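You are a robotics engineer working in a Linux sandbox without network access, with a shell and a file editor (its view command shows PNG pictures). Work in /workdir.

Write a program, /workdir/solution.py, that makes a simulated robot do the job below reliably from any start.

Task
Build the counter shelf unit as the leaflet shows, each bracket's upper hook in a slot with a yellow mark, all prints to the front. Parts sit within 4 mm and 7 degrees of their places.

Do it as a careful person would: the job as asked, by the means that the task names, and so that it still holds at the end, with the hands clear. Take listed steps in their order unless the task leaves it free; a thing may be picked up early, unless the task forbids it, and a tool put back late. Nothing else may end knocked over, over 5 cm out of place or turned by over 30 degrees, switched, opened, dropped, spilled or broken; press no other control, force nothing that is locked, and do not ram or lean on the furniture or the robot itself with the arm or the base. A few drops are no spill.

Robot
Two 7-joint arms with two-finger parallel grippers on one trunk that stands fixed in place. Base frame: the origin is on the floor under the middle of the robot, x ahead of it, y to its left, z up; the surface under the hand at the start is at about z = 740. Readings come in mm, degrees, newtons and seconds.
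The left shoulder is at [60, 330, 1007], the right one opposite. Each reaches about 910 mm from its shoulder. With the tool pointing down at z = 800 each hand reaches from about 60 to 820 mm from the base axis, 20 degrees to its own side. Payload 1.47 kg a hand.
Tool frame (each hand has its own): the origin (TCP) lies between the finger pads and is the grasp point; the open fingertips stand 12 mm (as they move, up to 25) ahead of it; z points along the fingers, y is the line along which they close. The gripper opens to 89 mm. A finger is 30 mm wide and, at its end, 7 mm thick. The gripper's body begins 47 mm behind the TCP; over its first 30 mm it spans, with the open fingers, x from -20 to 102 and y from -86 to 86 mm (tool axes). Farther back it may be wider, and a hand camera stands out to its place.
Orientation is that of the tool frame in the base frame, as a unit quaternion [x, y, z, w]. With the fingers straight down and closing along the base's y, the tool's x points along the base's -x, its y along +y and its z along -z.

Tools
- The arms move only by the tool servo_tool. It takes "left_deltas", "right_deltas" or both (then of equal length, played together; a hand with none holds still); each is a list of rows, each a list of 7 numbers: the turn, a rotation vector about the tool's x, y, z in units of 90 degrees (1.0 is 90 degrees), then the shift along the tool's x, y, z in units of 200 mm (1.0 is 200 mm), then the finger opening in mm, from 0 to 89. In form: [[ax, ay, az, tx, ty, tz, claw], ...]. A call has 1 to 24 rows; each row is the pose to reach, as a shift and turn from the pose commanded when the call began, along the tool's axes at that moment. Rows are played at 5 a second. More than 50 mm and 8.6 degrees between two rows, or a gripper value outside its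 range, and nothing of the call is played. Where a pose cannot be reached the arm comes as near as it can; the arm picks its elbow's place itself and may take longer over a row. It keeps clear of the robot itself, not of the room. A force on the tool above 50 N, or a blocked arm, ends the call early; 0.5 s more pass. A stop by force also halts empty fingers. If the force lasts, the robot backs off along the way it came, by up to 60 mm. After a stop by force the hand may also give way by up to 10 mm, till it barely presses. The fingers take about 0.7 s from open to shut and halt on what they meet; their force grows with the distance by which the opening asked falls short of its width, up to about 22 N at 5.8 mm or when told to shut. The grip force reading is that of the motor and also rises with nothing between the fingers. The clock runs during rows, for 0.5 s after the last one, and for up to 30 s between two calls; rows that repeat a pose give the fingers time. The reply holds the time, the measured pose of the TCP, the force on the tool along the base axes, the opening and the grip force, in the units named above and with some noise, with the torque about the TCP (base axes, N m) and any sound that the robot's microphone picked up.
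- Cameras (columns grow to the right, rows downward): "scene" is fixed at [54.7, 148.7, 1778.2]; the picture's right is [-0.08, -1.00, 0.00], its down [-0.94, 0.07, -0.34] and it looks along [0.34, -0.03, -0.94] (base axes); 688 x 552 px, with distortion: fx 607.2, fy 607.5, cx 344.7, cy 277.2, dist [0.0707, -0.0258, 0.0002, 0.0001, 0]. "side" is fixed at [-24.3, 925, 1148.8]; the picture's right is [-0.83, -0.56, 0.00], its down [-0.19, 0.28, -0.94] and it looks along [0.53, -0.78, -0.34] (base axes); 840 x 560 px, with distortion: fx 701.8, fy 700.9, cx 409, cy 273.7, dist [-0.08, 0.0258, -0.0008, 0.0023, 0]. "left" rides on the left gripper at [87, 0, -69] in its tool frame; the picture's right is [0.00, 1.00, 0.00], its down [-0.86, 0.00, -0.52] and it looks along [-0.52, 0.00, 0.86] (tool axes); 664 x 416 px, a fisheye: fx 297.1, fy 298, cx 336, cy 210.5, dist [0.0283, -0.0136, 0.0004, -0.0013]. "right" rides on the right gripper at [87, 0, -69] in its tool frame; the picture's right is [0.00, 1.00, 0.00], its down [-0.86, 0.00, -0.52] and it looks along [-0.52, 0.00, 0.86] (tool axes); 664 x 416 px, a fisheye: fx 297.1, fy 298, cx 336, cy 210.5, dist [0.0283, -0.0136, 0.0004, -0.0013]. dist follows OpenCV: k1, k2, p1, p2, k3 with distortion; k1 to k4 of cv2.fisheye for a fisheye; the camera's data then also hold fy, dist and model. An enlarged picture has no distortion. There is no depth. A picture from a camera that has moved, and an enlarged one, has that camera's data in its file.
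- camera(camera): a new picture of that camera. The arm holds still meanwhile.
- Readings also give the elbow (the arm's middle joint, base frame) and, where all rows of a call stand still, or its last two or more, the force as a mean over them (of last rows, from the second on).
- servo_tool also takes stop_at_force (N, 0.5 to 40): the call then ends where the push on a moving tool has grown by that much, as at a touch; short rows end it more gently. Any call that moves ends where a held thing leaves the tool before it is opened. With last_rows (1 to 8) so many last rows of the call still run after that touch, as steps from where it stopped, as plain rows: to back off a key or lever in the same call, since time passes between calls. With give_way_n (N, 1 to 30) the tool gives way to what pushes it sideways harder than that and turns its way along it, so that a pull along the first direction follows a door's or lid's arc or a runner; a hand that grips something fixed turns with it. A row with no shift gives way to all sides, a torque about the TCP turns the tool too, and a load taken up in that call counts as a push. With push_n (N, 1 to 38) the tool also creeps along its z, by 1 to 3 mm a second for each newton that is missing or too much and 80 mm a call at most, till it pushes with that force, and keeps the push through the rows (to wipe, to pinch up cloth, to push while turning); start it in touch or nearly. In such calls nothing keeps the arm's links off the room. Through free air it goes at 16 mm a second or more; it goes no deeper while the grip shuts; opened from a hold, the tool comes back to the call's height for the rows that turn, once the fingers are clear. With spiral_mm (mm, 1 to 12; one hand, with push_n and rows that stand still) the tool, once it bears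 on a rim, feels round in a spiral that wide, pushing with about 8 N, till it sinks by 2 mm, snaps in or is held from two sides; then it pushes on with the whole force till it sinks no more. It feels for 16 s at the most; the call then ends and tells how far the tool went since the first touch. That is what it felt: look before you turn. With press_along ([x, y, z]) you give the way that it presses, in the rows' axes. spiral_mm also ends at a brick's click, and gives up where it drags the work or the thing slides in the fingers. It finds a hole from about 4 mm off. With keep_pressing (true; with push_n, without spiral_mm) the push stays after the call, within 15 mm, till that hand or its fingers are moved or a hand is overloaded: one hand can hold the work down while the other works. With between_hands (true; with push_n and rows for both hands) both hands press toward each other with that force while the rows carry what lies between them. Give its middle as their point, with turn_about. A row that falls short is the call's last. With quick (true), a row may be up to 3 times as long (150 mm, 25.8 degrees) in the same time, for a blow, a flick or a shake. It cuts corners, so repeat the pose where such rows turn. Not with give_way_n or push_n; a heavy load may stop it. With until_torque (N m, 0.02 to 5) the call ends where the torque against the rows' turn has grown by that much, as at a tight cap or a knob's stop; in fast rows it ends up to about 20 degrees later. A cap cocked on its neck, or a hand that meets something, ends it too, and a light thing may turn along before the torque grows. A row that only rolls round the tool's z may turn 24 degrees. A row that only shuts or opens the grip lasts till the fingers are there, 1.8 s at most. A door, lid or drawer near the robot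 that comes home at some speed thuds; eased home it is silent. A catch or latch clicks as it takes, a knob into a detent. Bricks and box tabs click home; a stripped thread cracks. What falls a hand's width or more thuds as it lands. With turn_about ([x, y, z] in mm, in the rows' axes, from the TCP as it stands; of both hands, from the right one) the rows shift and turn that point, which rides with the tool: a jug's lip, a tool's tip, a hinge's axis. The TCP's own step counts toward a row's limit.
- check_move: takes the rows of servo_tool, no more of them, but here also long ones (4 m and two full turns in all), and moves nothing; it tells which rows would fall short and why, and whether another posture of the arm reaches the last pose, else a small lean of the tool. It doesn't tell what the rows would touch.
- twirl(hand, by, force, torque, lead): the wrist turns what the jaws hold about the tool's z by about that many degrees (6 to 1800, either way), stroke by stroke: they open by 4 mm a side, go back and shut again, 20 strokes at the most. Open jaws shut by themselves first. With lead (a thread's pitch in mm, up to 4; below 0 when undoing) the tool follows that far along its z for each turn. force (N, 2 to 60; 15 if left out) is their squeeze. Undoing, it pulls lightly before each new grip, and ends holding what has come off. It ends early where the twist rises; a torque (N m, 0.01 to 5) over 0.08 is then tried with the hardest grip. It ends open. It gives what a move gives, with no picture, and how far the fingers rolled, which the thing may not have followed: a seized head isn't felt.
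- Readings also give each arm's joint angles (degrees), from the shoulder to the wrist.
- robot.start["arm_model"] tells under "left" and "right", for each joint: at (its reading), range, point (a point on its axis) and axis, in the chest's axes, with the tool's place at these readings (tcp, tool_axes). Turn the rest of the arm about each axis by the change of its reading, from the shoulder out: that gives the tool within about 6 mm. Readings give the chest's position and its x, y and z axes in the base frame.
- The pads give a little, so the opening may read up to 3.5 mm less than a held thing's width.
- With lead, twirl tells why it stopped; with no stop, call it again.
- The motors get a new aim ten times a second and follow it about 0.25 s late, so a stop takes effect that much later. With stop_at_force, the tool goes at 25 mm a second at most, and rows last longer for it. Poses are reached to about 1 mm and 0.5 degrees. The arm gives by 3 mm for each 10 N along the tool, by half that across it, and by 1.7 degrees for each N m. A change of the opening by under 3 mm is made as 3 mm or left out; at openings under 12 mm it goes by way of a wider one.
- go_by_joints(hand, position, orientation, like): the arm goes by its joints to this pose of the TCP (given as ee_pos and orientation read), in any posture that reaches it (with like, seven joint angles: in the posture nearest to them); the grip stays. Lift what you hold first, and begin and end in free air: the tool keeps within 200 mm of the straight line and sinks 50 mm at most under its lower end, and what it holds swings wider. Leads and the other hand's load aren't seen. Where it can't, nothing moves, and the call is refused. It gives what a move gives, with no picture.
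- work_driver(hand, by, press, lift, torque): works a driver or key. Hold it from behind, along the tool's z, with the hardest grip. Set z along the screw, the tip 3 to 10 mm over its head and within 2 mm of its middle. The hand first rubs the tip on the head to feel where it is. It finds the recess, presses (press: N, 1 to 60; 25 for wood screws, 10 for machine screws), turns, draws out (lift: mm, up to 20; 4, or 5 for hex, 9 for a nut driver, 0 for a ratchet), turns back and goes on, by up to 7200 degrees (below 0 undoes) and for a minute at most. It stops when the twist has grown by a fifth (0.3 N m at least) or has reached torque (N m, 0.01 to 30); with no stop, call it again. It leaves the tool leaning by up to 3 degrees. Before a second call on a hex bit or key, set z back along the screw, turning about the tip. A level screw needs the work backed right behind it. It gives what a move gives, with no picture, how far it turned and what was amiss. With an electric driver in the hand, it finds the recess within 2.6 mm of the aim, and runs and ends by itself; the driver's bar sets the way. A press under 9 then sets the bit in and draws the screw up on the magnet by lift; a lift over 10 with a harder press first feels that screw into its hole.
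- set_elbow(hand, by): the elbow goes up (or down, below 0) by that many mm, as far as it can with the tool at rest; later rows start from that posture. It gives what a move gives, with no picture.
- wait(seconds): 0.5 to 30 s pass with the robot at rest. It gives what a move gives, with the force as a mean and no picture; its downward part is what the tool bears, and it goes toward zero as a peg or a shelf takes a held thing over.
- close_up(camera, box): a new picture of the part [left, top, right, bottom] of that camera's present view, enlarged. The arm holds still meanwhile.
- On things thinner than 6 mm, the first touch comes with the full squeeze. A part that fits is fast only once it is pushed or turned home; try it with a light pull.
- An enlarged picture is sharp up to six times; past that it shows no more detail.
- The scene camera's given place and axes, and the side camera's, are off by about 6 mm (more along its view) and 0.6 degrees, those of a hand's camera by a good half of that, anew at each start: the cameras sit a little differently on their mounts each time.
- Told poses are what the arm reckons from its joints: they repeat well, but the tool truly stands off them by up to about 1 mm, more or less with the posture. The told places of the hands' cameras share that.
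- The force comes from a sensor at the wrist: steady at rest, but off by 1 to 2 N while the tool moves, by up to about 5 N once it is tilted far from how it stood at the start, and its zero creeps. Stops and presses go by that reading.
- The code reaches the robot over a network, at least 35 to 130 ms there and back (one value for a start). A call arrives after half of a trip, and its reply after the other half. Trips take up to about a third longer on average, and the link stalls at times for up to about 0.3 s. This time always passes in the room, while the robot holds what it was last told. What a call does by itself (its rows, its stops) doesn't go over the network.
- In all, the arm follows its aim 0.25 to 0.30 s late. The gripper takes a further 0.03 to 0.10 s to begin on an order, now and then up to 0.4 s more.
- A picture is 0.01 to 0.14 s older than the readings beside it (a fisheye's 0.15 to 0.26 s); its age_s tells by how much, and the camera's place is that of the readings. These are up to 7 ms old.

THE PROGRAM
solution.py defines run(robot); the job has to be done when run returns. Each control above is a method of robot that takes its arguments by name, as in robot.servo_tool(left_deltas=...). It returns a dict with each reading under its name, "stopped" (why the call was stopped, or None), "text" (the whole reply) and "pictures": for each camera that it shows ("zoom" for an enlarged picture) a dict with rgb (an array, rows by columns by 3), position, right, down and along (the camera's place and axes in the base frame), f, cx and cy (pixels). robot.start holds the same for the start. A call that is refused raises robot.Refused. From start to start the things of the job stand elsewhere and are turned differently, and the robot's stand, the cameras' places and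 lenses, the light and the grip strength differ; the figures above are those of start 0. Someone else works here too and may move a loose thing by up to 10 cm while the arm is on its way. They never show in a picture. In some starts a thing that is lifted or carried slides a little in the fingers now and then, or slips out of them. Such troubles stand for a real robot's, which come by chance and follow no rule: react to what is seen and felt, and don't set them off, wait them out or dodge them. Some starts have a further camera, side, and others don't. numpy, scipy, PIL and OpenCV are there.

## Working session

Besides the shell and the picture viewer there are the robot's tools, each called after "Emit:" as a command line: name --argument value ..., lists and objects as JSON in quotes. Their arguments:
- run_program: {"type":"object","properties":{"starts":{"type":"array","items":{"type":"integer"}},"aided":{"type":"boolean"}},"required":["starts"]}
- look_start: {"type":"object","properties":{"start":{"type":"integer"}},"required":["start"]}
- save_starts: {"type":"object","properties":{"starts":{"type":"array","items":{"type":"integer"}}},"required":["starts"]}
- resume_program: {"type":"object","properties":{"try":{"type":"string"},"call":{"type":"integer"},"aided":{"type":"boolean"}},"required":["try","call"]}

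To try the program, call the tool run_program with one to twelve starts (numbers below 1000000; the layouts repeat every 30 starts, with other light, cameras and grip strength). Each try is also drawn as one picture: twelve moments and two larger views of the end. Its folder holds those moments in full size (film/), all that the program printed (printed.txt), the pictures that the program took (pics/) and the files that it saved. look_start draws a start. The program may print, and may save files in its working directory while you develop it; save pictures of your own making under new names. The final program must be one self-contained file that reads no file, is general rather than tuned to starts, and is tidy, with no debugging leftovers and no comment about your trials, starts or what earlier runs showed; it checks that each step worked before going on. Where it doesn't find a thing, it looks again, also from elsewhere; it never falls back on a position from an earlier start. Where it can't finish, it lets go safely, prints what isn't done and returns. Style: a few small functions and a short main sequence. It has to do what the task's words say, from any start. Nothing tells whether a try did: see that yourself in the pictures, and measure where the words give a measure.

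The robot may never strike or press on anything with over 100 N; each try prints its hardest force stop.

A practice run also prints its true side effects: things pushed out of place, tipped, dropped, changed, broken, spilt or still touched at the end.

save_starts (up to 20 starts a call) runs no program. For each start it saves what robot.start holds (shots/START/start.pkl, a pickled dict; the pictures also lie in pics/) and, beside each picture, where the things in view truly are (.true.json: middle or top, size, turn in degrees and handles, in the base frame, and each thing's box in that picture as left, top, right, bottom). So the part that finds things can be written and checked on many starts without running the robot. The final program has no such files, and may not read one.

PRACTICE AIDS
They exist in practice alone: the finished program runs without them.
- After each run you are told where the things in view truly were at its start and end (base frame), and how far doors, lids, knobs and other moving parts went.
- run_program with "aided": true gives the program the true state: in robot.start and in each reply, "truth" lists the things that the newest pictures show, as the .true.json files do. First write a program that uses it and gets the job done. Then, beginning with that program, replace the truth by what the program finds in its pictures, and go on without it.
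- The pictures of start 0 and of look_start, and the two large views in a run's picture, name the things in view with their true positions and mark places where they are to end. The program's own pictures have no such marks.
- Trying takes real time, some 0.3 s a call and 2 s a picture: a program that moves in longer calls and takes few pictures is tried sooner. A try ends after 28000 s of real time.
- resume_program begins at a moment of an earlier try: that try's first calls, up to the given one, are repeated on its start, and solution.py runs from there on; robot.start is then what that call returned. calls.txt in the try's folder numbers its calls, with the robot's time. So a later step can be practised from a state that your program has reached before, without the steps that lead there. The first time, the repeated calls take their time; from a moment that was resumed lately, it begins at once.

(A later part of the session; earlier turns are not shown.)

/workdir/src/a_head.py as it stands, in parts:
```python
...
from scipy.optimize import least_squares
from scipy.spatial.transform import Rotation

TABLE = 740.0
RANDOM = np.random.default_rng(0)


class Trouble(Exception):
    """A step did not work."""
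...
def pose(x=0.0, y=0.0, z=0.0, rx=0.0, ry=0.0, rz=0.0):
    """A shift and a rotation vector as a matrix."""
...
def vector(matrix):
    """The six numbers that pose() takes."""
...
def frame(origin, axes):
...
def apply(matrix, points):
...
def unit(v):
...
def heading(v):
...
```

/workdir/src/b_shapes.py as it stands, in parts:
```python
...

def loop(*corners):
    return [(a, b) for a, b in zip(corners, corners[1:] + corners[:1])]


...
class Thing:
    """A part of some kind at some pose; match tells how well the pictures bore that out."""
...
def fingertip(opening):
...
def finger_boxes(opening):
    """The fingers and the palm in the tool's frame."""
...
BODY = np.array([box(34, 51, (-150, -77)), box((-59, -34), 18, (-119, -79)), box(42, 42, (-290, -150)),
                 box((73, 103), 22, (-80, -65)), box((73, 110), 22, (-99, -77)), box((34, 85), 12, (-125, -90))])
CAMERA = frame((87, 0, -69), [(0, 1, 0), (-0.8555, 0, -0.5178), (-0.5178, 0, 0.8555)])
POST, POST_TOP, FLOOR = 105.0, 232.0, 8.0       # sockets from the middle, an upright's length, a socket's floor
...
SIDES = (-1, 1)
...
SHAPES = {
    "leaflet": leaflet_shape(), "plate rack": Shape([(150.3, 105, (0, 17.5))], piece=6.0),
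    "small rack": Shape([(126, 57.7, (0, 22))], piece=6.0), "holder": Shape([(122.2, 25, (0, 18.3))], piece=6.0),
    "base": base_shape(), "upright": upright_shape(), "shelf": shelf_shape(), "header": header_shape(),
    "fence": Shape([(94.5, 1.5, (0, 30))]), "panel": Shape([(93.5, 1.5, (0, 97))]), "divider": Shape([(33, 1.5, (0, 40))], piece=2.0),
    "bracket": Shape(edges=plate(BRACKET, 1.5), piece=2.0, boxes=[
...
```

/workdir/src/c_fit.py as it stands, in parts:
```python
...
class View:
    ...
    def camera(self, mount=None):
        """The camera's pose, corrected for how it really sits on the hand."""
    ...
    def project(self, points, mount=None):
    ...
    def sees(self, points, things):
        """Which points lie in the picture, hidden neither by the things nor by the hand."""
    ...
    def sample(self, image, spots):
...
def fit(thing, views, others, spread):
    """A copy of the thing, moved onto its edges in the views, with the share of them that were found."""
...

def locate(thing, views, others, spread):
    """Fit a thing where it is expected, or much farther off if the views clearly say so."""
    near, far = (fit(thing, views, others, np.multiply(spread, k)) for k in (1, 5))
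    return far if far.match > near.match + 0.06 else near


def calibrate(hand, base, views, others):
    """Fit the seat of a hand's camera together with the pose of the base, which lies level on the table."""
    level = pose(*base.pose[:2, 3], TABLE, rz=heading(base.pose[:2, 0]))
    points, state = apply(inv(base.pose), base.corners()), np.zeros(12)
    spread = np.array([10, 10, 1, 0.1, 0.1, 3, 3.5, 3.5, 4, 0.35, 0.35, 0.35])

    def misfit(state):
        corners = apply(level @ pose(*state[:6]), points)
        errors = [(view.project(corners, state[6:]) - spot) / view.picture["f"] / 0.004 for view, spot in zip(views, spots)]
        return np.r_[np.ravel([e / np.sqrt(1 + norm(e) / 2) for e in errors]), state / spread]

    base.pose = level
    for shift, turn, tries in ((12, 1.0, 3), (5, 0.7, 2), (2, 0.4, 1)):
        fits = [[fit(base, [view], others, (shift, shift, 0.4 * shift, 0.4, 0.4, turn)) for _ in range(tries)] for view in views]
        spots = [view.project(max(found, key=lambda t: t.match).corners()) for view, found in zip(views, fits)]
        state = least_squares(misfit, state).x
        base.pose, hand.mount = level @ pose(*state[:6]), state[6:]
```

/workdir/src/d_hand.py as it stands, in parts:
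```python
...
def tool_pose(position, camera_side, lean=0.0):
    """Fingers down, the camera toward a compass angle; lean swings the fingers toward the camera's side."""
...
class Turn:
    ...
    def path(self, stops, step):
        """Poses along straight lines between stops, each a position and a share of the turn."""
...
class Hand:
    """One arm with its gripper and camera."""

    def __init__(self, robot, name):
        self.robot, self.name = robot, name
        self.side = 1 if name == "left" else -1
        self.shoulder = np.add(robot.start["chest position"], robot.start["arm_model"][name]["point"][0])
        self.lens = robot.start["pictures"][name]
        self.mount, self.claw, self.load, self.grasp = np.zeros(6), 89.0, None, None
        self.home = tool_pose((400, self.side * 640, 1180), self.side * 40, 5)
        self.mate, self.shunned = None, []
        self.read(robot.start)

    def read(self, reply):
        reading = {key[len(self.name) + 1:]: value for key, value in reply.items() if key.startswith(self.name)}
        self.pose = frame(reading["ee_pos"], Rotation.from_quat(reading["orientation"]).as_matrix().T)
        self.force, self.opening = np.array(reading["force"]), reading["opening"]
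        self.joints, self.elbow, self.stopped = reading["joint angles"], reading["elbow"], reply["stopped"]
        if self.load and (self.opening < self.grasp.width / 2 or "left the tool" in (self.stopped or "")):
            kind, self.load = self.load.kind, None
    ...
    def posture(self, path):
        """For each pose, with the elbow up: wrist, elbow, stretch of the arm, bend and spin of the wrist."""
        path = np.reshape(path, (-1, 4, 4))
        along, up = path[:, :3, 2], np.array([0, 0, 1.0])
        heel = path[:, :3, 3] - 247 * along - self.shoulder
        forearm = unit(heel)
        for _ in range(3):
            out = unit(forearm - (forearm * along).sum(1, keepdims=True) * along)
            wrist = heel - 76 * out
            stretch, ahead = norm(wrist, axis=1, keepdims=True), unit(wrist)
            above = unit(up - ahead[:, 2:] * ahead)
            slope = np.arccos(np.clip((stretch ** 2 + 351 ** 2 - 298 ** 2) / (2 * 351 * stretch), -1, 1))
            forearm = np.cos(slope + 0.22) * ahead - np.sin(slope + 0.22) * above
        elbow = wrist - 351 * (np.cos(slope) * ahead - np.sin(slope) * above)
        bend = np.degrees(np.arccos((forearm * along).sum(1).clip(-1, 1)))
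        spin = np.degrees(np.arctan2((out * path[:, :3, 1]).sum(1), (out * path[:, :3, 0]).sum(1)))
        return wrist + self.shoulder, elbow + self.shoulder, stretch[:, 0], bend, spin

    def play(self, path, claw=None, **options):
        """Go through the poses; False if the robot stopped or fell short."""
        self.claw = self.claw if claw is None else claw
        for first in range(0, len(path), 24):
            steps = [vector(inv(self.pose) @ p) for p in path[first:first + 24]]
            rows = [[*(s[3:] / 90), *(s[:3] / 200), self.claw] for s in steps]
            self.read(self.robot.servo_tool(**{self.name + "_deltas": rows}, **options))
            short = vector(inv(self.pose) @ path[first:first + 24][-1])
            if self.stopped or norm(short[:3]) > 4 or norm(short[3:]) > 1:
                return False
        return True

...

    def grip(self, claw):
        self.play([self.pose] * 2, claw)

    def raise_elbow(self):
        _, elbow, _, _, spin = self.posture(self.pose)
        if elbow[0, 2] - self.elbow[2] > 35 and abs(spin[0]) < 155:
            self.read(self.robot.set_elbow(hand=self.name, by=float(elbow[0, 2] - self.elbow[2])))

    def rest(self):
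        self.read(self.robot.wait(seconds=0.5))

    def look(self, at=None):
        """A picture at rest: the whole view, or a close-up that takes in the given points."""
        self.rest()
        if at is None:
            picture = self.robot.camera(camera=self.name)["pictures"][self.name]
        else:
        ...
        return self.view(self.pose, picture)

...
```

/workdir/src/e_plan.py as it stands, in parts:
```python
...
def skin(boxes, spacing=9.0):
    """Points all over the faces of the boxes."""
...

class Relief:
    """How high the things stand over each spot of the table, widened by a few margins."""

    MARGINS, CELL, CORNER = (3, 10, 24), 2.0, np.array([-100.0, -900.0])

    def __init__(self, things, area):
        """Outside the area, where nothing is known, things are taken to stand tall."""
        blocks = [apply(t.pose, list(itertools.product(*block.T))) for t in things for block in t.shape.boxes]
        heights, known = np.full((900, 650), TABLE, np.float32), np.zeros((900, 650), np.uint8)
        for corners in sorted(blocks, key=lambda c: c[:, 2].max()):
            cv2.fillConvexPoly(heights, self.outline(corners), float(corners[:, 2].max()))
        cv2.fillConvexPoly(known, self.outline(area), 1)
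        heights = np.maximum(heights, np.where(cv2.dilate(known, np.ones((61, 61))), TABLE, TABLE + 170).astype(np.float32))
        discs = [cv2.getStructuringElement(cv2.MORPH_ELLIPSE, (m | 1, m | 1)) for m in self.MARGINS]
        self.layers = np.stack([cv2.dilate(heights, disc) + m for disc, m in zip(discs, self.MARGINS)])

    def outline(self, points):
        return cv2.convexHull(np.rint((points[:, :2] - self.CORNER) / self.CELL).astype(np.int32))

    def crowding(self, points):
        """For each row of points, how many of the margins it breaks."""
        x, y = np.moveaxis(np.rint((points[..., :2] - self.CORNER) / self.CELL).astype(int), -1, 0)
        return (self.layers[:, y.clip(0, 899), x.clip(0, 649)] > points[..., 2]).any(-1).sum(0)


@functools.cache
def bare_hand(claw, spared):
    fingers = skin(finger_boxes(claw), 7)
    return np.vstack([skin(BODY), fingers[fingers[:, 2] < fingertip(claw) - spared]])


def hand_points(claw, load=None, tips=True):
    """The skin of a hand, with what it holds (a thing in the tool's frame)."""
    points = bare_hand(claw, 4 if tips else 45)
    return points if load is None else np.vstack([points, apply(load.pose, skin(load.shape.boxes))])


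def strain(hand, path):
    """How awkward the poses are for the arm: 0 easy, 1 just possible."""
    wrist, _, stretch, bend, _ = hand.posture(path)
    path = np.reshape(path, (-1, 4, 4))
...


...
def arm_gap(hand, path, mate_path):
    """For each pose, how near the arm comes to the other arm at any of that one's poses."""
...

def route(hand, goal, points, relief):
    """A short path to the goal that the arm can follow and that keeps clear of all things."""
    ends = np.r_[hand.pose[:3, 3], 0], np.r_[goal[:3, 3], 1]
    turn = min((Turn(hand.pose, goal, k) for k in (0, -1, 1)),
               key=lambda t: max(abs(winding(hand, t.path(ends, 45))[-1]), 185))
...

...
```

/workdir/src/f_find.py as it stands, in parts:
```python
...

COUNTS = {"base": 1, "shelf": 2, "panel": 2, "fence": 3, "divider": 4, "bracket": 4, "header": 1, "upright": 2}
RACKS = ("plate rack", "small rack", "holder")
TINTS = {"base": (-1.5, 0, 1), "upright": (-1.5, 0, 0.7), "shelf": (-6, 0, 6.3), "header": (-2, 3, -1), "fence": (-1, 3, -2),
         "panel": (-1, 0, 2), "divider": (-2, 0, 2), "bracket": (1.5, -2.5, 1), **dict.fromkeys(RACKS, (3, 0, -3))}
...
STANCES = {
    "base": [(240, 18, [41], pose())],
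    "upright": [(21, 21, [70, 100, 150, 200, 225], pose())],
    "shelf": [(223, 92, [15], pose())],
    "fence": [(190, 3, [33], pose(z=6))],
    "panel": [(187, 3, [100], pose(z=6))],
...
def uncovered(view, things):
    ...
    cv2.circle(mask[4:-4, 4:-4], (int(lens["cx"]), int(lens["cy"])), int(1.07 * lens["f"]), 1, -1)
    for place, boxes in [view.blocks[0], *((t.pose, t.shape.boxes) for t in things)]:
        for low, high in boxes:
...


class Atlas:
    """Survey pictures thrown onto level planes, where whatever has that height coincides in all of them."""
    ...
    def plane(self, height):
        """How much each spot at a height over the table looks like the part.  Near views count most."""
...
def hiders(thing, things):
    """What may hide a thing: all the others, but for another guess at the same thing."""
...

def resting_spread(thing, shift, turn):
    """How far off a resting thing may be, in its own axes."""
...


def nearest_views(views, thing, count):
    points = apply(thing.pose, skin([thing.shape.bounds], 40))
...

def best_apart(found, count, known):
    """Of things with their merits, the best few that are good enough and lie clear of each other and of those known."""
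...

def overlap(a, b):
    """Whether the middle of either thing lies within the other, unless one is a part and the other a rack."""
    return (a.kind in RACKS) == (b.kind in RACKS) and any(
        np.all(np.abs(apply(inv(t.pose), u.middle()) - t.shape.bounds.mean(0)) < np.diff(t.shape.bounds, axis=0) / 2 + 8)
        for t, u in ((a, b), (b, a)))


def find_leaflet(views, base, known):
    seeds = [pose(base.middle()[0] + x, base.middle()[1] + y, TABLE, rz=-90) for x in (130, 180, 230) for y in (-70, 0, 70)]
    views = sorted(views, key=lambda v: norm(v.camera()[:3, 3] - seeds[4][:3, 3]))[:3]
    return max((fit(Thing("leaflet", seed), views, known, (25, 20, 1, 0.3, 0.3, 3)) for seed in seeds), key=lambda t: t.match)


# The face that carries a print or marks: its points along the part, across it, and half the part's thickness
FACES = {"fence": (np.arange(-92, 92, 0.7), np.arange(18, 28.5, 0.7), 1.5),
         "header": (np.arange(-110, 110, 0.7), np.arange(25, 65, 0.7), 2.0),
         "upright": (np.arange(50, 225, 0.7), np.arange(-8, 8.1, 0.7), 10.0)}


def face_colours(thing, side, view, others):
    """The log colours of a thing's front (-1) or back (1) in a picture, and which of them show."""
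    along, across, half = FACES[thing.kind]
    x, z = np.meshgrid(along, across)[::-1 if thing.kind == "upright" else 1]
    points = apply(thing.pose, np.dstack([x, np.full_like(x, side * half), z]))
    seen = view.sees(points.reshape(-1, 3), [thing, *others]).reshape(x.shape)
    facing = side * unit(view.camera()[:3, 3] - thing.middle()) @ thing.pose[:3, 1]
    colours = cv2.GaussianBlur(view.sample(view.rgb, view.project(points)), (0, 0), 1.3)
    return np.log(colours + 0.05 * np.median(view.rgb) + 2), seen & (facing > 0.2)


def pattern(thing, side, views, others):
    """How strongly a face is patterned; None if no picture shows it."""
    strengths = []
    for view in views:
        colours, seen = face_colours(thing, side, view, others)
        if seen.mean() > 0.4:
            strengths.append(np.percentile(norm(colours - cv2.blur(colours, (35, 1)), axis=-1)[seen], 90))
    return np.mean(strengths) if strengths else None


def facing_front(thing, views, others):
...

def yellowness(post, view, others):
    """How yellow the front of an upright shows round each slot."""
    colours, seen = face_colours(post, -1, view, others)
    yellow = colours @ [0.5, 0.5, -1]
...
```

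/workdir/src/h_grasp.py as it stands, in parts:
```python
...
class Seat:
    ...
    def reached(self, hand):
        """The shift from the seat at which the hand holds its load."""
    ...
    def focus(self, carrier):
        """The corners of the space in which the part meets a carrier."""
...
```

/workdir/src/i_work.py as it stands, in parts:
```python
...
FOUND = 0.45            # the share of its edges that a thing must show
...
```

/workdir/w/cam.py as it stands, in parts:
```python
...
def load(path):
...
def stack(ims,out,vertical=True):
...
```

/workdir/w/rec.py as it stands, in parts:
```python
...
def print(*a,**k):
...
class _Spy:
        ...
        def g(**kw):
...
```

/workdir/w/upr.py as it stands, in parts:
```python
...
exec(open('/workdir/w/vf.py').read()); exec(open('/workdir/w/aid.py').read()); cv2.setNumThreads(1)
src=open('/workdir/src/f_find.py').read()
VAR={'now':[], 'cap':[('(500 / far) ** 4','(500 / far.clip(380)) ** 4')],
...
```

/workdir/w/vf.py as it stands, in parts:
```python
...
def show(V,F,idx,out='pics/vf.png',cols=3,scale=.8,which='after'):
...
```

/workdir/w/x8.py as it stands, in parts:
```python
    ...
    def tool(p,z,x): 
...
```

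```bash
cd /workdir; python3 - <<'EOF'
import re
def sub(f,pairs):
    s=open('src/'+f).read()
    for a,b in pairs:
        assert s.count(a)==1,(f,a,s.count(a)); s=s.replace(a,b)
    open('src/'+f,'w').write(s)
def between(f,a,b,new):
    s=open('src/'+f).read(); i=s.index(a); j=s.index(b,i) if b else len(s)
    open('src/'+f,'w').write(s[:i]+new+s[j:])
sub('a_head.py',[("from scipy.spatial.transform","from scipy.spatial import KDTree\nfrom scipy.spatial.transform"),
 ("TABLE = 740.0\n","TABLE = 740.0\nUP = np.array([0.0, 0.0, 1.0])\nFOUND = 0.42            # the share of its edges that a thing must show\n")])
sub('b_shapes.py',[('''def loop(*corners)''','''def gaps(points, boxes):
    """About how far each point lies outside the nearest of the boxes; below zero inside one."""
    return np.maximum(boxes[:, 0] - points[:, None], points[:, None] - boxes[:, 1]).max(-1).min(-1)


def loop(*corners)''')])
between('c_fit.py','def locate','def calibrate','''def locate(thing, views, others, spread):
    """Fit a thing where it is expected, or much farther off if the views clearly say so."""
    best = fit(thing, views, others, spread)
    for wider in (5, 10, 10):
        far = fit(thing, views, others, np.multiply(spread, wider))
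        best = far if far.match > best.match + 0.06 else best
        if best.match > FOUND + 0.05:
            break
    return best


''')
sub('d_hand.py',[
('''        self.read(robot.start)

    def read(self, reply):''','''        self.read(robot.start)

    def call(self, control, **arguments):
        reply = getattr(self.robot, control)(**arguments)
        for hand in sorted((self, self.mate), key=lambda h: bool(h.load)):
            hand.read(reply)

    def read(self, reply):'''),
('''self.read(self.robot.servo_tool(**{self.name + "_deltas": rows}, **options))''','''self.call("servo_tool", **{self.name + "_deltas": rows}, **options)'''),
('''self.read(self.robot.set_elbow(hand=self.name, by=float(elbow[0, 2] - self.elbow[2])))''','''self.call("set_elbow", hand=self.name, by=float(elbow[0, 2] - self.elbow[2]))

    def untwist(self):
        """At home, get back into the usual posture if the arm has wound itself into another."""
        if np.abs(np.subtract(self.joints, self.POSTURE)).max() > 75:
            print("  untwist", self.name, self.joints)  #D
            self.call("go_by_joints", hand=self.name, position=self.home[:3, 3].tolist(),
                      orientation=Rotation.from_matrix(self.home[:3, :3]).as_quat().tolist(), like=self.POSTURE)'''),
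('''    def rest(self):
        self.read(self.robot.wait(seconds=0.5))

''',''),
("        self.rest()\n",'        self.call("wait", seconds=0.5)\n'),
('''    """One arm with its gripper and camera."""
''','''    """One arm with its gripper and camera."""

    POSTURE = [15, -7, -52, 87, -6, 92, 2]      # the joints at home
'''),
("        along, up = path[:, :3, 2], np.array([0, 0, 1.0])\n","        along = path[:, :3, 2]\n"),
("above = unit(up - ahead","above = unit(UP - ahead"),
('''    def grip(self, claw):''','''    def points(self):
        """The skin of the hand and of what it holds, in the tool's frame."""
        if not self.load:
            return bare_hand(self.claw)
        return np.vstack([bare_hand(self.grasp.width), apply(self.load.pose, skin(self.load.shape.boxes))])

    def grip(self, claw):'''),
])
between('e_plan.py','class Relief','def strain','''class Relief:
    """How high the things stand over each spot of the table, widened by a few margins."""

    MARGINS, CELL, CORNER = (3, 10, 24), 2.0, np.array([-100.0, -900.0])

    def __init__(self, things, area, floor, afloat):
        """Outside the area, where nothing is known, things are taken to stand tall.  Afloat are points in the air."""
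        blocks = [apply(t.pose, list(itertools.product(*block.T))) for t in things for block in t.shape.boxes]
        heights, known = np.full((900, 650), TABLE, np.float32), np.zeros((900, 650), np.uint8)
        for corners in sorted(blocks, key=lambda c: c[:, 2].max()):
            cv2.fillConvexPoly(heights, self.outline(corners), float(corners[:, 2].max()))
        cv2.fillConvexPoly(known, self.outline(area), 1)
        heights = np.maximum(heights, np.where(cv2.dilate(known, np.ones((61, 61))), 0, TABLE + 170)).clip(floor).astype(np.float32)
        discs = [cv2.getStructuringElement(cv2.MORPH_ELLIPSE, (m | 1, m | 1)) for m in self.MARGINS]
        self.layers = np.stack([cv2.dilate(heights, disc) + m for disc, m in zip(discs, self.MARGINS)])
        self.afloat = None if afloat is None else KDTree(afloat)

    def outline(self, points):
        return cv2.convexHull(np.rint((points[:, :2] - self.CORNER) / self.CELL).astype(np.int32))

    def headroom(self, points):
        """For each margin, how high the points are above it."""
        x, y = np.moveaxis(np.rint((points[..., :2] - self.CORNER) / self.CELL).astype(int), -1, 0)
        return points[..., 2] - self.layers[:, y.clip(0, 899), x.clip(0, 649)]

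    def crowding(self, points):
        """For each row of points, how many of the margins it breaks."""
        broken = (self.headroom(points) < 0).any(-1)
        if self.afloat:
            broken |= self.afloat.query(points, distance_upper_bound=40)[0].min(-1) < np.c_[list(self.MARGINS)] + 10
        return broken.sum(0)


@functools.cache
def bare_hand(claw, spared=4):
    """The skin of a hand, without so much of the fingertips."""
    fingers = skin(finger_boxes(claw), 7)
    return np.vstack([skin(BODY), fingers[fingers[:, 2] < fingertip(claw) - spared]])


''')
sub('e_plan.py',[("def route(hand, goal, points, relief):","def route(hand, goal, relief):"),
 ("    ends = np.r_[hand.pose[:3, 3], 0], np.r_[goal[:3, 3], 1]\n","    points, ends = hand.points(), (np.r_[hand.pose[:3, 3], 0], np.r_[goal[:3, 3], 1])\n")])

# ---- finder
sub('f_find.py',[
('''COUNTS = {"base": 1, "shelf": 2, "panel": 2, "fence": 3, "divider": 4, "bracket": 4, "header": 1, "upright": 2}
RACKS = ("plate rack", "small rack", "holder")''','''PARTS = {"shelf": 2, "panel": 2, "fence": 3, "divider": 4, "bracket": 4, "header": 1, "upright": 2}
RACKS = {"plate rack": 1, "small rack": 1, "holder": 1}'''),
("[view.blocks[0], *((t.pose","[*view.blocks[:-1], *((t.pose"),
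])
between('f_find.py','def resting_spread','def nearest_views','''def at_rest(thing):
    """Whether a thing stands or lies on the table in one of its usual ways."""
    return any(norm(thing.pose[2, :3] - stance[2, :3]) < 0.13 and abs(thing.pose[2, 3] - TABLE - stance[2, 3]) < 6
               for *_, stance in STANCES[thing.kind])


def leeway(thing, shift, turn):
    """How far off a loose thing may be, in its own axes."""
    if not at_rest(thing):
        size = np.diff(thing.shape.bounds, axis=0)[0]
        return np.r_[shift, shift, shift, np.minimum(np.degrees(2 * shift / np.sqrt(size @ size - size ** 2)), 3 * shift)]
    upward = np.abs(thing.pose[2, :3]) > 0.8
    rise, lean = {"header": (5, 3), "panel": (0.7, (2.5, 0.3, 1)), "fence": (0.7, (1.5, 0.3, 1)),
                  "divider": (0.7, (1.5, 0.4, 1)), "bracket": (0.7, (1.5, 0.7, 1))}.get(thing.kind, (0.7, 0.3))
    return np.r_[np.where(upward, rise, shift), np.where(upward, turn, lean)]


''')
between('f_find.py','def best_apart','def find_leaflet','''def overlap(a, b):
    """Whether the middle of either thing lies within the other."""
    return any(gaps(apply(inv(t.pose), [u.middle()]), t.shape.bounds[None])[0] < 8 for t, u in ((a, b), (b, a)))


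def rivals(a, b):
    """Whether two things cannot both be there."""
    return overlap(a, b) and (a.kind == b.kind or at_rest(a) and at_rest(b) and (a.kind in RACKS) == (b.kind in RACKS))


def best_apart(found, count, known):
    """Of things with their merits, the best few that are good enough and lie clear of each other and of those known."""
    chosen = []
    for merit, thing in sorted(found, key=lambda f: -f[0]):
        if merit > 0.5 and not any(rivals(thing, other) for other in known + chosen):
            chosen.append(thing)
            thing.merit = merit  #D
    return chosen[:count]


def find_resting(views, kind, count, known):
    """Things of a kind that rest in the usual way, with their merits; the search goes on until so many are sure."""
    atlas, found = Atlas(views, kind), []
    guesses = [(rank, score, place, stance) for *section, stance in STANCES[kind]
               for rank, (score, place) in enumerate(atlas.guesses(*section, count + 14))]
    for rank, score, place, stance in sorted(guesses, key=lambda g: g[0]):
        if rank > count + 1 and len(best_apart([f for f in found if f[0] > 0.6], count, known)) == count:
            break
        for turn in range(0, 360, {"upright": 45, "base": 180, "shelf": 180, "bracket": 180, "header": 180}.get(kind, 360)):
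            guess = Thing(kind, place @ pose(rz=turn) @ stance)
            if not any(rivals(guess, other) for other in known):
                spread = leeway(guess, 7, 12) if kind == "upright" else leeway(guess, 4, 2)
                thing = fit(guess, nearest_views(views, guess, 5), hiders(guess, known), spread)
                found.append((thing.match + 0.5 * score, thing))
    return found


def stencil(kind):
    """Points on a part's middle plane, from its middle: the first half on the part, the second half just round it."""
    low, high = SHAPES[kind].bounds
    flat = np.arange(3) != (high - low).argmin()
    points = RANDOM.uniform(low - 10, high + 10, (4000, 3))
    gap = gaps(points[:, flat], SHAPES[kind].boxes[..., flat])
    return (np.vstack([points[(gap < -0.5) & (gap > -18)][:90], points[(gap > 3) & (gap < 10)][:90]]) - (low + high) / 2) * flat


def climb(score, middles, turns):
    """Improve many poses by small random steps, and drop the worst of them as it goes.  Gives them best first."""
    merit, count = score(middles, turns), len(middles)
    for stage in range(150):
        size = RANDOM.choice([0.15, 0.4, 1.0], (len(merit), 1)) * 0.99 ** stage
        moved = middles + RANDOM.normal(size=middles.shape) * 14 * size
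        turned = Rotation.from_rotvec(RANDOM.normal(size=middles.shape) * 0.45 * size).as_matrix() @ turns
        tried = score(moved, turned)
        better = tried > merit
        middles[better], turns[better], merit[better] = moved[better], turned[better], tried[better]
        keep = np.argsort(-merit)[:int(count * 0.985 ** stage)]
        middles, turns, merit = middles[keep], turns[keep], merit[keep]
    return zip(merit, middles, turns)


def stray_guesses(atlas, kind, relief, count):
    """Poses, resting anyhow on the known things, in which a part's outline stands out in colour; with scores."""
    step, points = np.array([atlas.CELL, atlas.CELL, 6.0]), stencil(kind)
    corner = np.r_[np.subtract(atlas.MIDDLE, atlas.HALF * atlas.CELL), TABLE]
    volume = np.dstack([np.float16(atlas.plane(height).T) for height in np.arange(48) * step[2]])

    def score(middles, turns):
        spots = points @ turns.transpose(0, 2, 1) + middles[:, None]
        cells = np.int16((spots - corner) / step + 0.5).clip(0, np.subtract(volume.shape, 1))
        on, beside = np.split(np.float32(volume[cells[..., 0], cells[..., 1], cells[..., 2]]), 2, 1)
        body = spots[:, :len(points) // 2]
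        hover = relief.headroom(body[:, ::2])[0].min(1) - np.ptp(SHAPES[kind].bounds, axis=0).min() / 2
        unlikely = 0.006 * hover.clip(0) + 0.02 * (TABLE - body[..., 2].min(1)).clip(0) + (middles[:, 0] < 210)
        return on.mean(1) - 0.5 * on.std(1) - beside.mean(1) - unlikely

    spots = RANDOM.uniform((210, -420, TABLE), (900, 620, TABLE + 280), (400000, 3))
    odds = np.float64(volume[tuple(np.int16((spots - corner) / step).T)]).clip(0.02) ** 3
    odds *= np.exp(-np.abs(relief.headroom(spots)[0]) / 40)
    best = []
    for merit, middle, turn in climb(score, RANDOM.choice(spots, 3000, p=odds / odds.sum()), Rotation.random(3000, RANDOM).as_matrix()):
        guess = Thing(kind, frame(middle, turn.T) @ pose(*-SHAPES[kind].bounds.mean(0)))
        if len(best) < count and all(distance(guess, other) > 18 for _, other in best):
            best.append((merit, guess))
    return best


def distance(a, b):
    """How far apart the bounds of two things lie, whichever way round they are."""
    return norm(a.corners()[:, None] - b.corners(), axis=-1).min(1).max()


def flips(kind):
    """The turns that bring a part's bounds onto themselves; those of the first half keep its top up."""
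    middle = pose(*SHAPES[kind].bounds.mean(0))
    return [middle @ pose(ry=over) @ pose(rz=turn) @ inv(middle)
            for over in (0, 180) for turn in range(0, 360, 90 if kind == "upright" else 180)]


def find_strays(views, kind, count, known, relief):
    """Things of a kind that lie anyhow, with their merits."""
    alike = [t for t in known if t.kind == "leaflet" or unit(np.array(TINTS[t.kind])) @ unit(np.array(TINTS[kind])) > 0.8]
    found = []
    for score, guess in stray_guesses(Atlas(views, kind, alike), kind, relief, count + 7):
        near = nearest_views(views, guess, 5)
        tries = [Thing(kind, guess.pose @ flip) for flip in flips(kind)]
        thing = max((fit(t, near, known, leeway(t, 7, 3)) for t in tries), key=lambda t: t.match)
        thing = fit(thing, near, known, leeway(thing, 3, 2))
        found.append((thing.match + 0.3 * score, thing))
        print("   stray", kind, "%.2f %.2f" % (score, thing.match), guess.middle().round(), thing.middle().round())  #D
    return found


''')
between('f_find.py','def face_colours','def yellowness','''def face_colours(thing, view, others):
    """The log colours of a thing's front in a picture, and which of them show."""
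    along, across, half = FACES[thing.kind]
    x, z = np.meshgrid(along, across)[::-1 if thing.kind == "upright" else 1]
    points = apply(thing.pose, np.dstack([x, np.full_like(x, -half), z]))
    seen = view.sees(points.reshape(-1, 3), [thing, *others]).reshape(x.shape)
    facing = unit(thing.middle() - view.camera()[:3, 3]) @ thing.pose[:3, 1]
    colours = cv2.GaussianBlur(view.sample(view.rgb, view.project(points)), (0, 0), 1.3)
    return np.log(colours + 0.05 * np.median(view.rgb) + 2), seen & (facing > 0.2)


def printed(thing, views, others):
    """Above zero if the pictures show a print or marks where the thing should have them, below if they show none."""
    strengths = []
    for view in views if thing.kind in FACES else ():
        colours, seen = face_colours(thing, view, others)
        if seen.mean() > 0.4:
            strengths.append(np.percentile(norm(colours - cv2.blur(colours, (35, 1)), axis=-1)[seen], 90))
    return 1.5 * np.clip(np.mean(strengths) - 0.26, -0.2, 0.2) if strengths else 0.0


''')
sub('f_find.py',[("face_colours(post, -1, view, others)","face_colours(post, view, others)")])
EOF
cat > src/g_bench.py <<'EOF'

# ---------------------------------------------------------------- the bench

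SURVEY = [(380, -300, 0), (610, -280, 0), (600, -30, 0), (380, -50, 0), (170, -170, 60),
          (380, 460, 0), (610, 430, 0), (610, 170, 0), (380, 200, 0), (170, 130, -60)]
NEAR_EDGE = np.array([(0, -400, 0), (0, 400, 0)])
GAZES = np.array([pose(rz=side) @ pose(rx=roll) @ tool_pose((0, 0, 0), 0, lean)
                  for side in range(0, 360, 20) for lean in range(-40, 71, 10) for roll in (-30, -15, 0, 15, 30)])


class Bench:
    """The hands, and what is known of the things before them."""

    def __init__(self, robot):
        self.hands = [Hand(robot, "left"), Hand(robot, "right")]
        self.hands[0].mate, self.hands[1].mate = self.hands[::-1]
        self.loose, self.built, self.fixed = [], [], []
        self.area, self.floor = NEAR_EDGE, TABLE + POST_TOP

    def things(self):
        return self.loose + self.built + self.fixed

    def holder(self):
        return next((hand for hand in self.hands if hand.load), None)

    def missing(self, counts):
        """How many things of each kind are not accounted for."""
        there = [t.kind for t in self.things() + [hand.load for hand in self.hands if hand.load]]
        return {kind: count - there.count(kind) for kind, count in counts.items() if count > there.count(kind)}

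    def relief(self, hand=None, without=None):
        """What a hand has to keep clear of; that takes in the other hand while it holds something."""
        afloat = apply(hand.mate.pose, hand.mate.points()) if hand and hand.mate.load else None
        return Relief([t for t in self.things() if t is not without], self.area, self.floor, afloat)

    def travel(self, hand, goal):
        """Bring a hand through free air to a pose, or as near as it gets."""
        for _ in range(2):
            arrived = hand.play(route(hand, goal, self.relief(hand)))
            if hand.stopped:
                raise Trouble("the hand was stopped on its way")
            hand.raise_elbow()
            if arrived:
                break

    def withdraw(self, hand, way, least=0):
        """Draw a hand back in a straight line until it is clear."""
        poses = [pose(*way * (least + more)) @ hand.pose for more in range(0, 200, 10)]
        merit = crowding(hand, poses, hand.points(), self.relief(hand)).clip(1) + 5 * (strain(hand, poses) > 1)
        hand.move(poses[merit.argmin()], 5, stop_at_force=12)

    def park(self, hand):
        if norm(vector(inv(hand.home) @ hand.pose)) > 10:
            self.travel(hand, hand.home)
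            hand.untwist()

    def go(self, hand, goal):
        """Travel, with the other hand out of the way."""
        self.park(hand.mate)
        self.travel(hand, goal)

    def overview(self, shift=0.0):
        """Pictures of the table from above, each taken by the free hand that gets there more easily."""
        views = []
        for x, y, side in SURVEY:
            goal = tool_pose((x - abs(shift) / 2, y + shift, 1160), side, 25)
            hand = min(self.hands, key=lambda h: (bool(h.load), -h.side * y))
            if hand.side * y > 0 or strain(hand, goal)[0] < 0.9:
                hand.claw = 89.0
                self.go(hand, goal)
                views.append(hand.look())
        return views

    def gaze(self, hand, target, azimuth, slope, side=None, mate_path=None):
        """An easy pose whose camera sees a point from about the given direction, or None."""
        relief, points = self.relief(), hand.points()
        for steeper, far in sorted(itertools.product((0, 10, 20, 30), (280, 340, 410, 480)), key=lambda c: 8 * c[0] + c[1]):
            back = (pose(rz=azimuth) @ pose(ry=-min(slope + steeper, 88)))[:3, 0]
            sight = -back @ GAZES[:, :3, :3] @ CAMERA[:3, :3]
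            framed = (np.abs(sight[:, 0]) < 0.45) & (sight[:, 1] > -0.4) & (sight[:, 1] < 0.03) & (sight[:, 2] > 0)
            poses, sight = GAZES[framed], sight[framed]
            poses[:, :3, 3] = target + far * back - poses[:, :3, :3] @ CAMERA[:3, 3]
            turn, effort = poses[:, :3, 0] @ (hand.pose if side is None else pose(rz=side))[:3, 0], strain(hand, poses)
            cost = 2 * effort + (3 if side is not None else 0.5) * (1 - turn) + poses[:, 2, 2] - 6 * sight[:, 2]
            good = (effort < 0.8) & (np.abs(hand.posture(poses)[4]) < 160)
            good &= arm_gap(hand, poses, hand.mate.home if mate_path is None else mate_path) > 240
            best = poses[good][np.argsort(cost[good])[:25]]
            best = best[crowding(hand, best, points, relief) == 0] if len(best) else best
            if len(best):
                return best[0]
        return None

    def close_ups(self, thing):
        """Two close-ups of a thing by the nearer free hand, from its two sides if they can be reached."""
        hand = min(self.hands, key=lambda h: (bool(h.load), norm(thing.middle() - h.shoulder) - 60 * h.side))
        views = []
        for turn in (20, 200, -30, 150, 90, -90):
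            goal = self.gaze(hand, thing.middle(), heading(thing.pose[:3, 1]) + turn, 50) if len(views) < 2 else None
            if goal is not None:
                self.go(hand, goal)
                views.append(hand.look(thing.corners()))
        return views

    def peer(self, hand, thing, focus):
        """Close-ups of a thing near some points, from either side of where the hand is, without turning it."""
        start, relief, points = hand.pose, self.relief(hand), hand.points()
        along = unit(np.cross(UP - 0.3 * start[:3, 2], start[:3, 1]))
        axes = np.transpose([along, start[:3, 1], np.cross(start[:3, 1], along)])
        edges = apply(thing.pose, thing.shape.edges.mean(1))
        edges = edges[np.all((edges > focus.min(0) - 1) & (edges < focus.max(0) + 1), 1)][::3]

        def merit(tool):
            view = hand.view(tool)
            seen = view.sees(edges, [thing, *hiders(thing, self.things())]).mean()
            return seen / norm(view.camera()[:3, 3] - focus.mean(0)) / (1 + norm(tool[:3, 3] - start[:3, 3]) / 300)

        views = []
        for side in SIDES:
            shifts = itertools.product((-130, -65, 0, 65), (45 * side, 80 * side), (0, 40, 90))
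            poses = np.array([pose(*axes @ shift) @ start for shift in shifts])
            poses = poses[(strain(hand, poses) < 1) & (crowding(hand, poses, points, relief) <= 1)]
            self.travel(hand, max(poses, key=merit, default=start))
            views.append(hand.look(focus))
        self.travel(hand, start)
        return views

    def post_watcher(self, hand, path):
        """Bring the other hand to where it sees, from the side of one finger, what a hand holds along a path."""
        watcher, loads = hand.mate, [Thing(hand.load.kind, tool @ hand.load.pose) for tool in path]
        target = np.mean([load.middle() for load in loads], 0)

        def merit(tool):
            view = watcher.view(tool)
            seen = [view.sees(apply(load.pose, load.shape.edges[::5, 0]), [load, *self.things()]).mean() for load in loads]
            ray = view.camera()[:3, 3] - target
            return np.mean(seen) * (0.3 + abs(unit(ray) @ hand.pose[:3, 1])) / np.sqrt(norm(ray))

        azimuths = heading(hand.pose[:3, 1]) + np.array([-65, -45, -22, 0, 22, 45, 65]) + RANDOM.uniform(-8, 8)
        poses = [self.gaze(watcher, target, azimuth, 30, mate_path=path) for azimuth in (*azimuths, *azimuths + 180)]
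        poses = [tool for tool in poses if tool is not None]
        if poses:
            self.travel(watcher, max(poses, key=merit))


def find_base(bench, views):
    """Find the base, and with it whatever has been built on it."""
    found = [fit(base, nearest_views(views, base, 5), bench.built[1:], leeway(base, 4, 2)) for base in bench.built[:1]]
    if not found or found[0].match < FOUND:
        found += best_apart(find_resting(views, "base", 1, []), 1, [])
    if found:
        base = max(found, key=lambda t: t.match)
        bench.built = bench.built or [base]
        if base.match > FOUND and distance(base, bench.built[0]) > 4:
            move = base.pose @ inv(bench.built[0].pose)
            for thing in bench.built:
                thing.pose = move @ thing.pose


def count_parts(bench, views, seat):
    """Keep the loose things that the views still show and look for the rest; once work is on at a seat, anywhere."""
    find_base(bench, views)
    for thing in list(bench.loose):
        found = fit(thing, nearest_views(views, thing, 5), hiders(thing, bench.things()), leeway(thing, 2, 1))
        if not thing.match or found.match < 0.38 or distance(found, thing) > 6:
            bench.loose.remove(thing)
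            print("   gone", thing.kind, found.match, distance(found, thing))  #D
    for kind, count in bench.missing({**RACKS, **PARTS}).items():
        found = find_resting(views, kind, count, bench.things())
        if seat and kind in PARTS:
            found += find_strays(views, kind, count, bench.things(), bench.relief())
        if seat and kind == seat.kind:
            part = seat.seen(nearest_views(views, seat.filled(), 5), bench.things())
            found += [(part.match + 0.1, part)]
        bench.loose += best_apart(found, count, bench.loose + bench.built)
    bench.area = np.vstack([bench.area, *(t.corners() for t in bench.built + bench.loose if t.kind not in RACKS)])
    bench.floor = TABLE + POST_TOP * ("upright" in bench.missing(PARTS))
    print([(t.kind[:3], round(t.match, 2), *t.middle().round().astype(int).tolist()) for t in bench.things()], bench.missing(PARTS))  #D


def look_round(bench, views, seat=None):
    """Count the parts, with more pictures from other places as long as any are missing."""
    for shift in np.array([0, 70, -70]) + (RANDOM.uniform(-25, 25) if seat else 0):
        if shift or not views:
            views += bench.overview(shift)
        count_parts(bench, views, seat)
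        if bench.built and not bench.missing(PARTS):
            break


def seat_camera(bench, hand, views):
    """Learn how a camera sits on its hand by looking at the base from all round."""
    base = Thing("base", bench.built[0].pose)
    views = [view for view in views if view.hand is hand and view.sees(base.corners(), []).all()]
    away = heading(base.middle() - hand.shoulder)
    for spin, azimuth in ((-130, -150), (-45, -100), (45, 100), (130, 150)):
        goal = bench.gaze(hand, base.middle(), away + azimuth, 65, away + spin)
        if goal is not None:
            bench.go(hand, goal)
            views.append(hand.look(base.corners()))
    calibrate(hand, base, views, bench.loose)
    bench.built[0].pose = base.pose


def take_stock(bench):
    """Find the base, the leaflet and every part: roughly at first, and anew once the cameras' seats are known."""
    for hand in bench.hands:
        hand.shift((0, 0, 1130 - hand.pose[2, 3]))
    views = []
    for shift in (0, 70, -70):
        if not bench.built:
            views += bench.overview(shift)
            count_parts(bench, views, None)
    if not bench.built:
        raise Trouble("the base is not to be seen")
    bench.fixed = [find_leaflet(views, bench.built[0], bench.things())]
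    for hand in bench.hands:
        seat_camera(bench, hand, views)
    bench.loose, bench.area = [], NEAR_EDGE
    look_round(bench, views)
    bench.fixed = [find_leaflet(views, bench.built[0], bench.built + bench.loose)]
EOF
```

```text
(no output)
```

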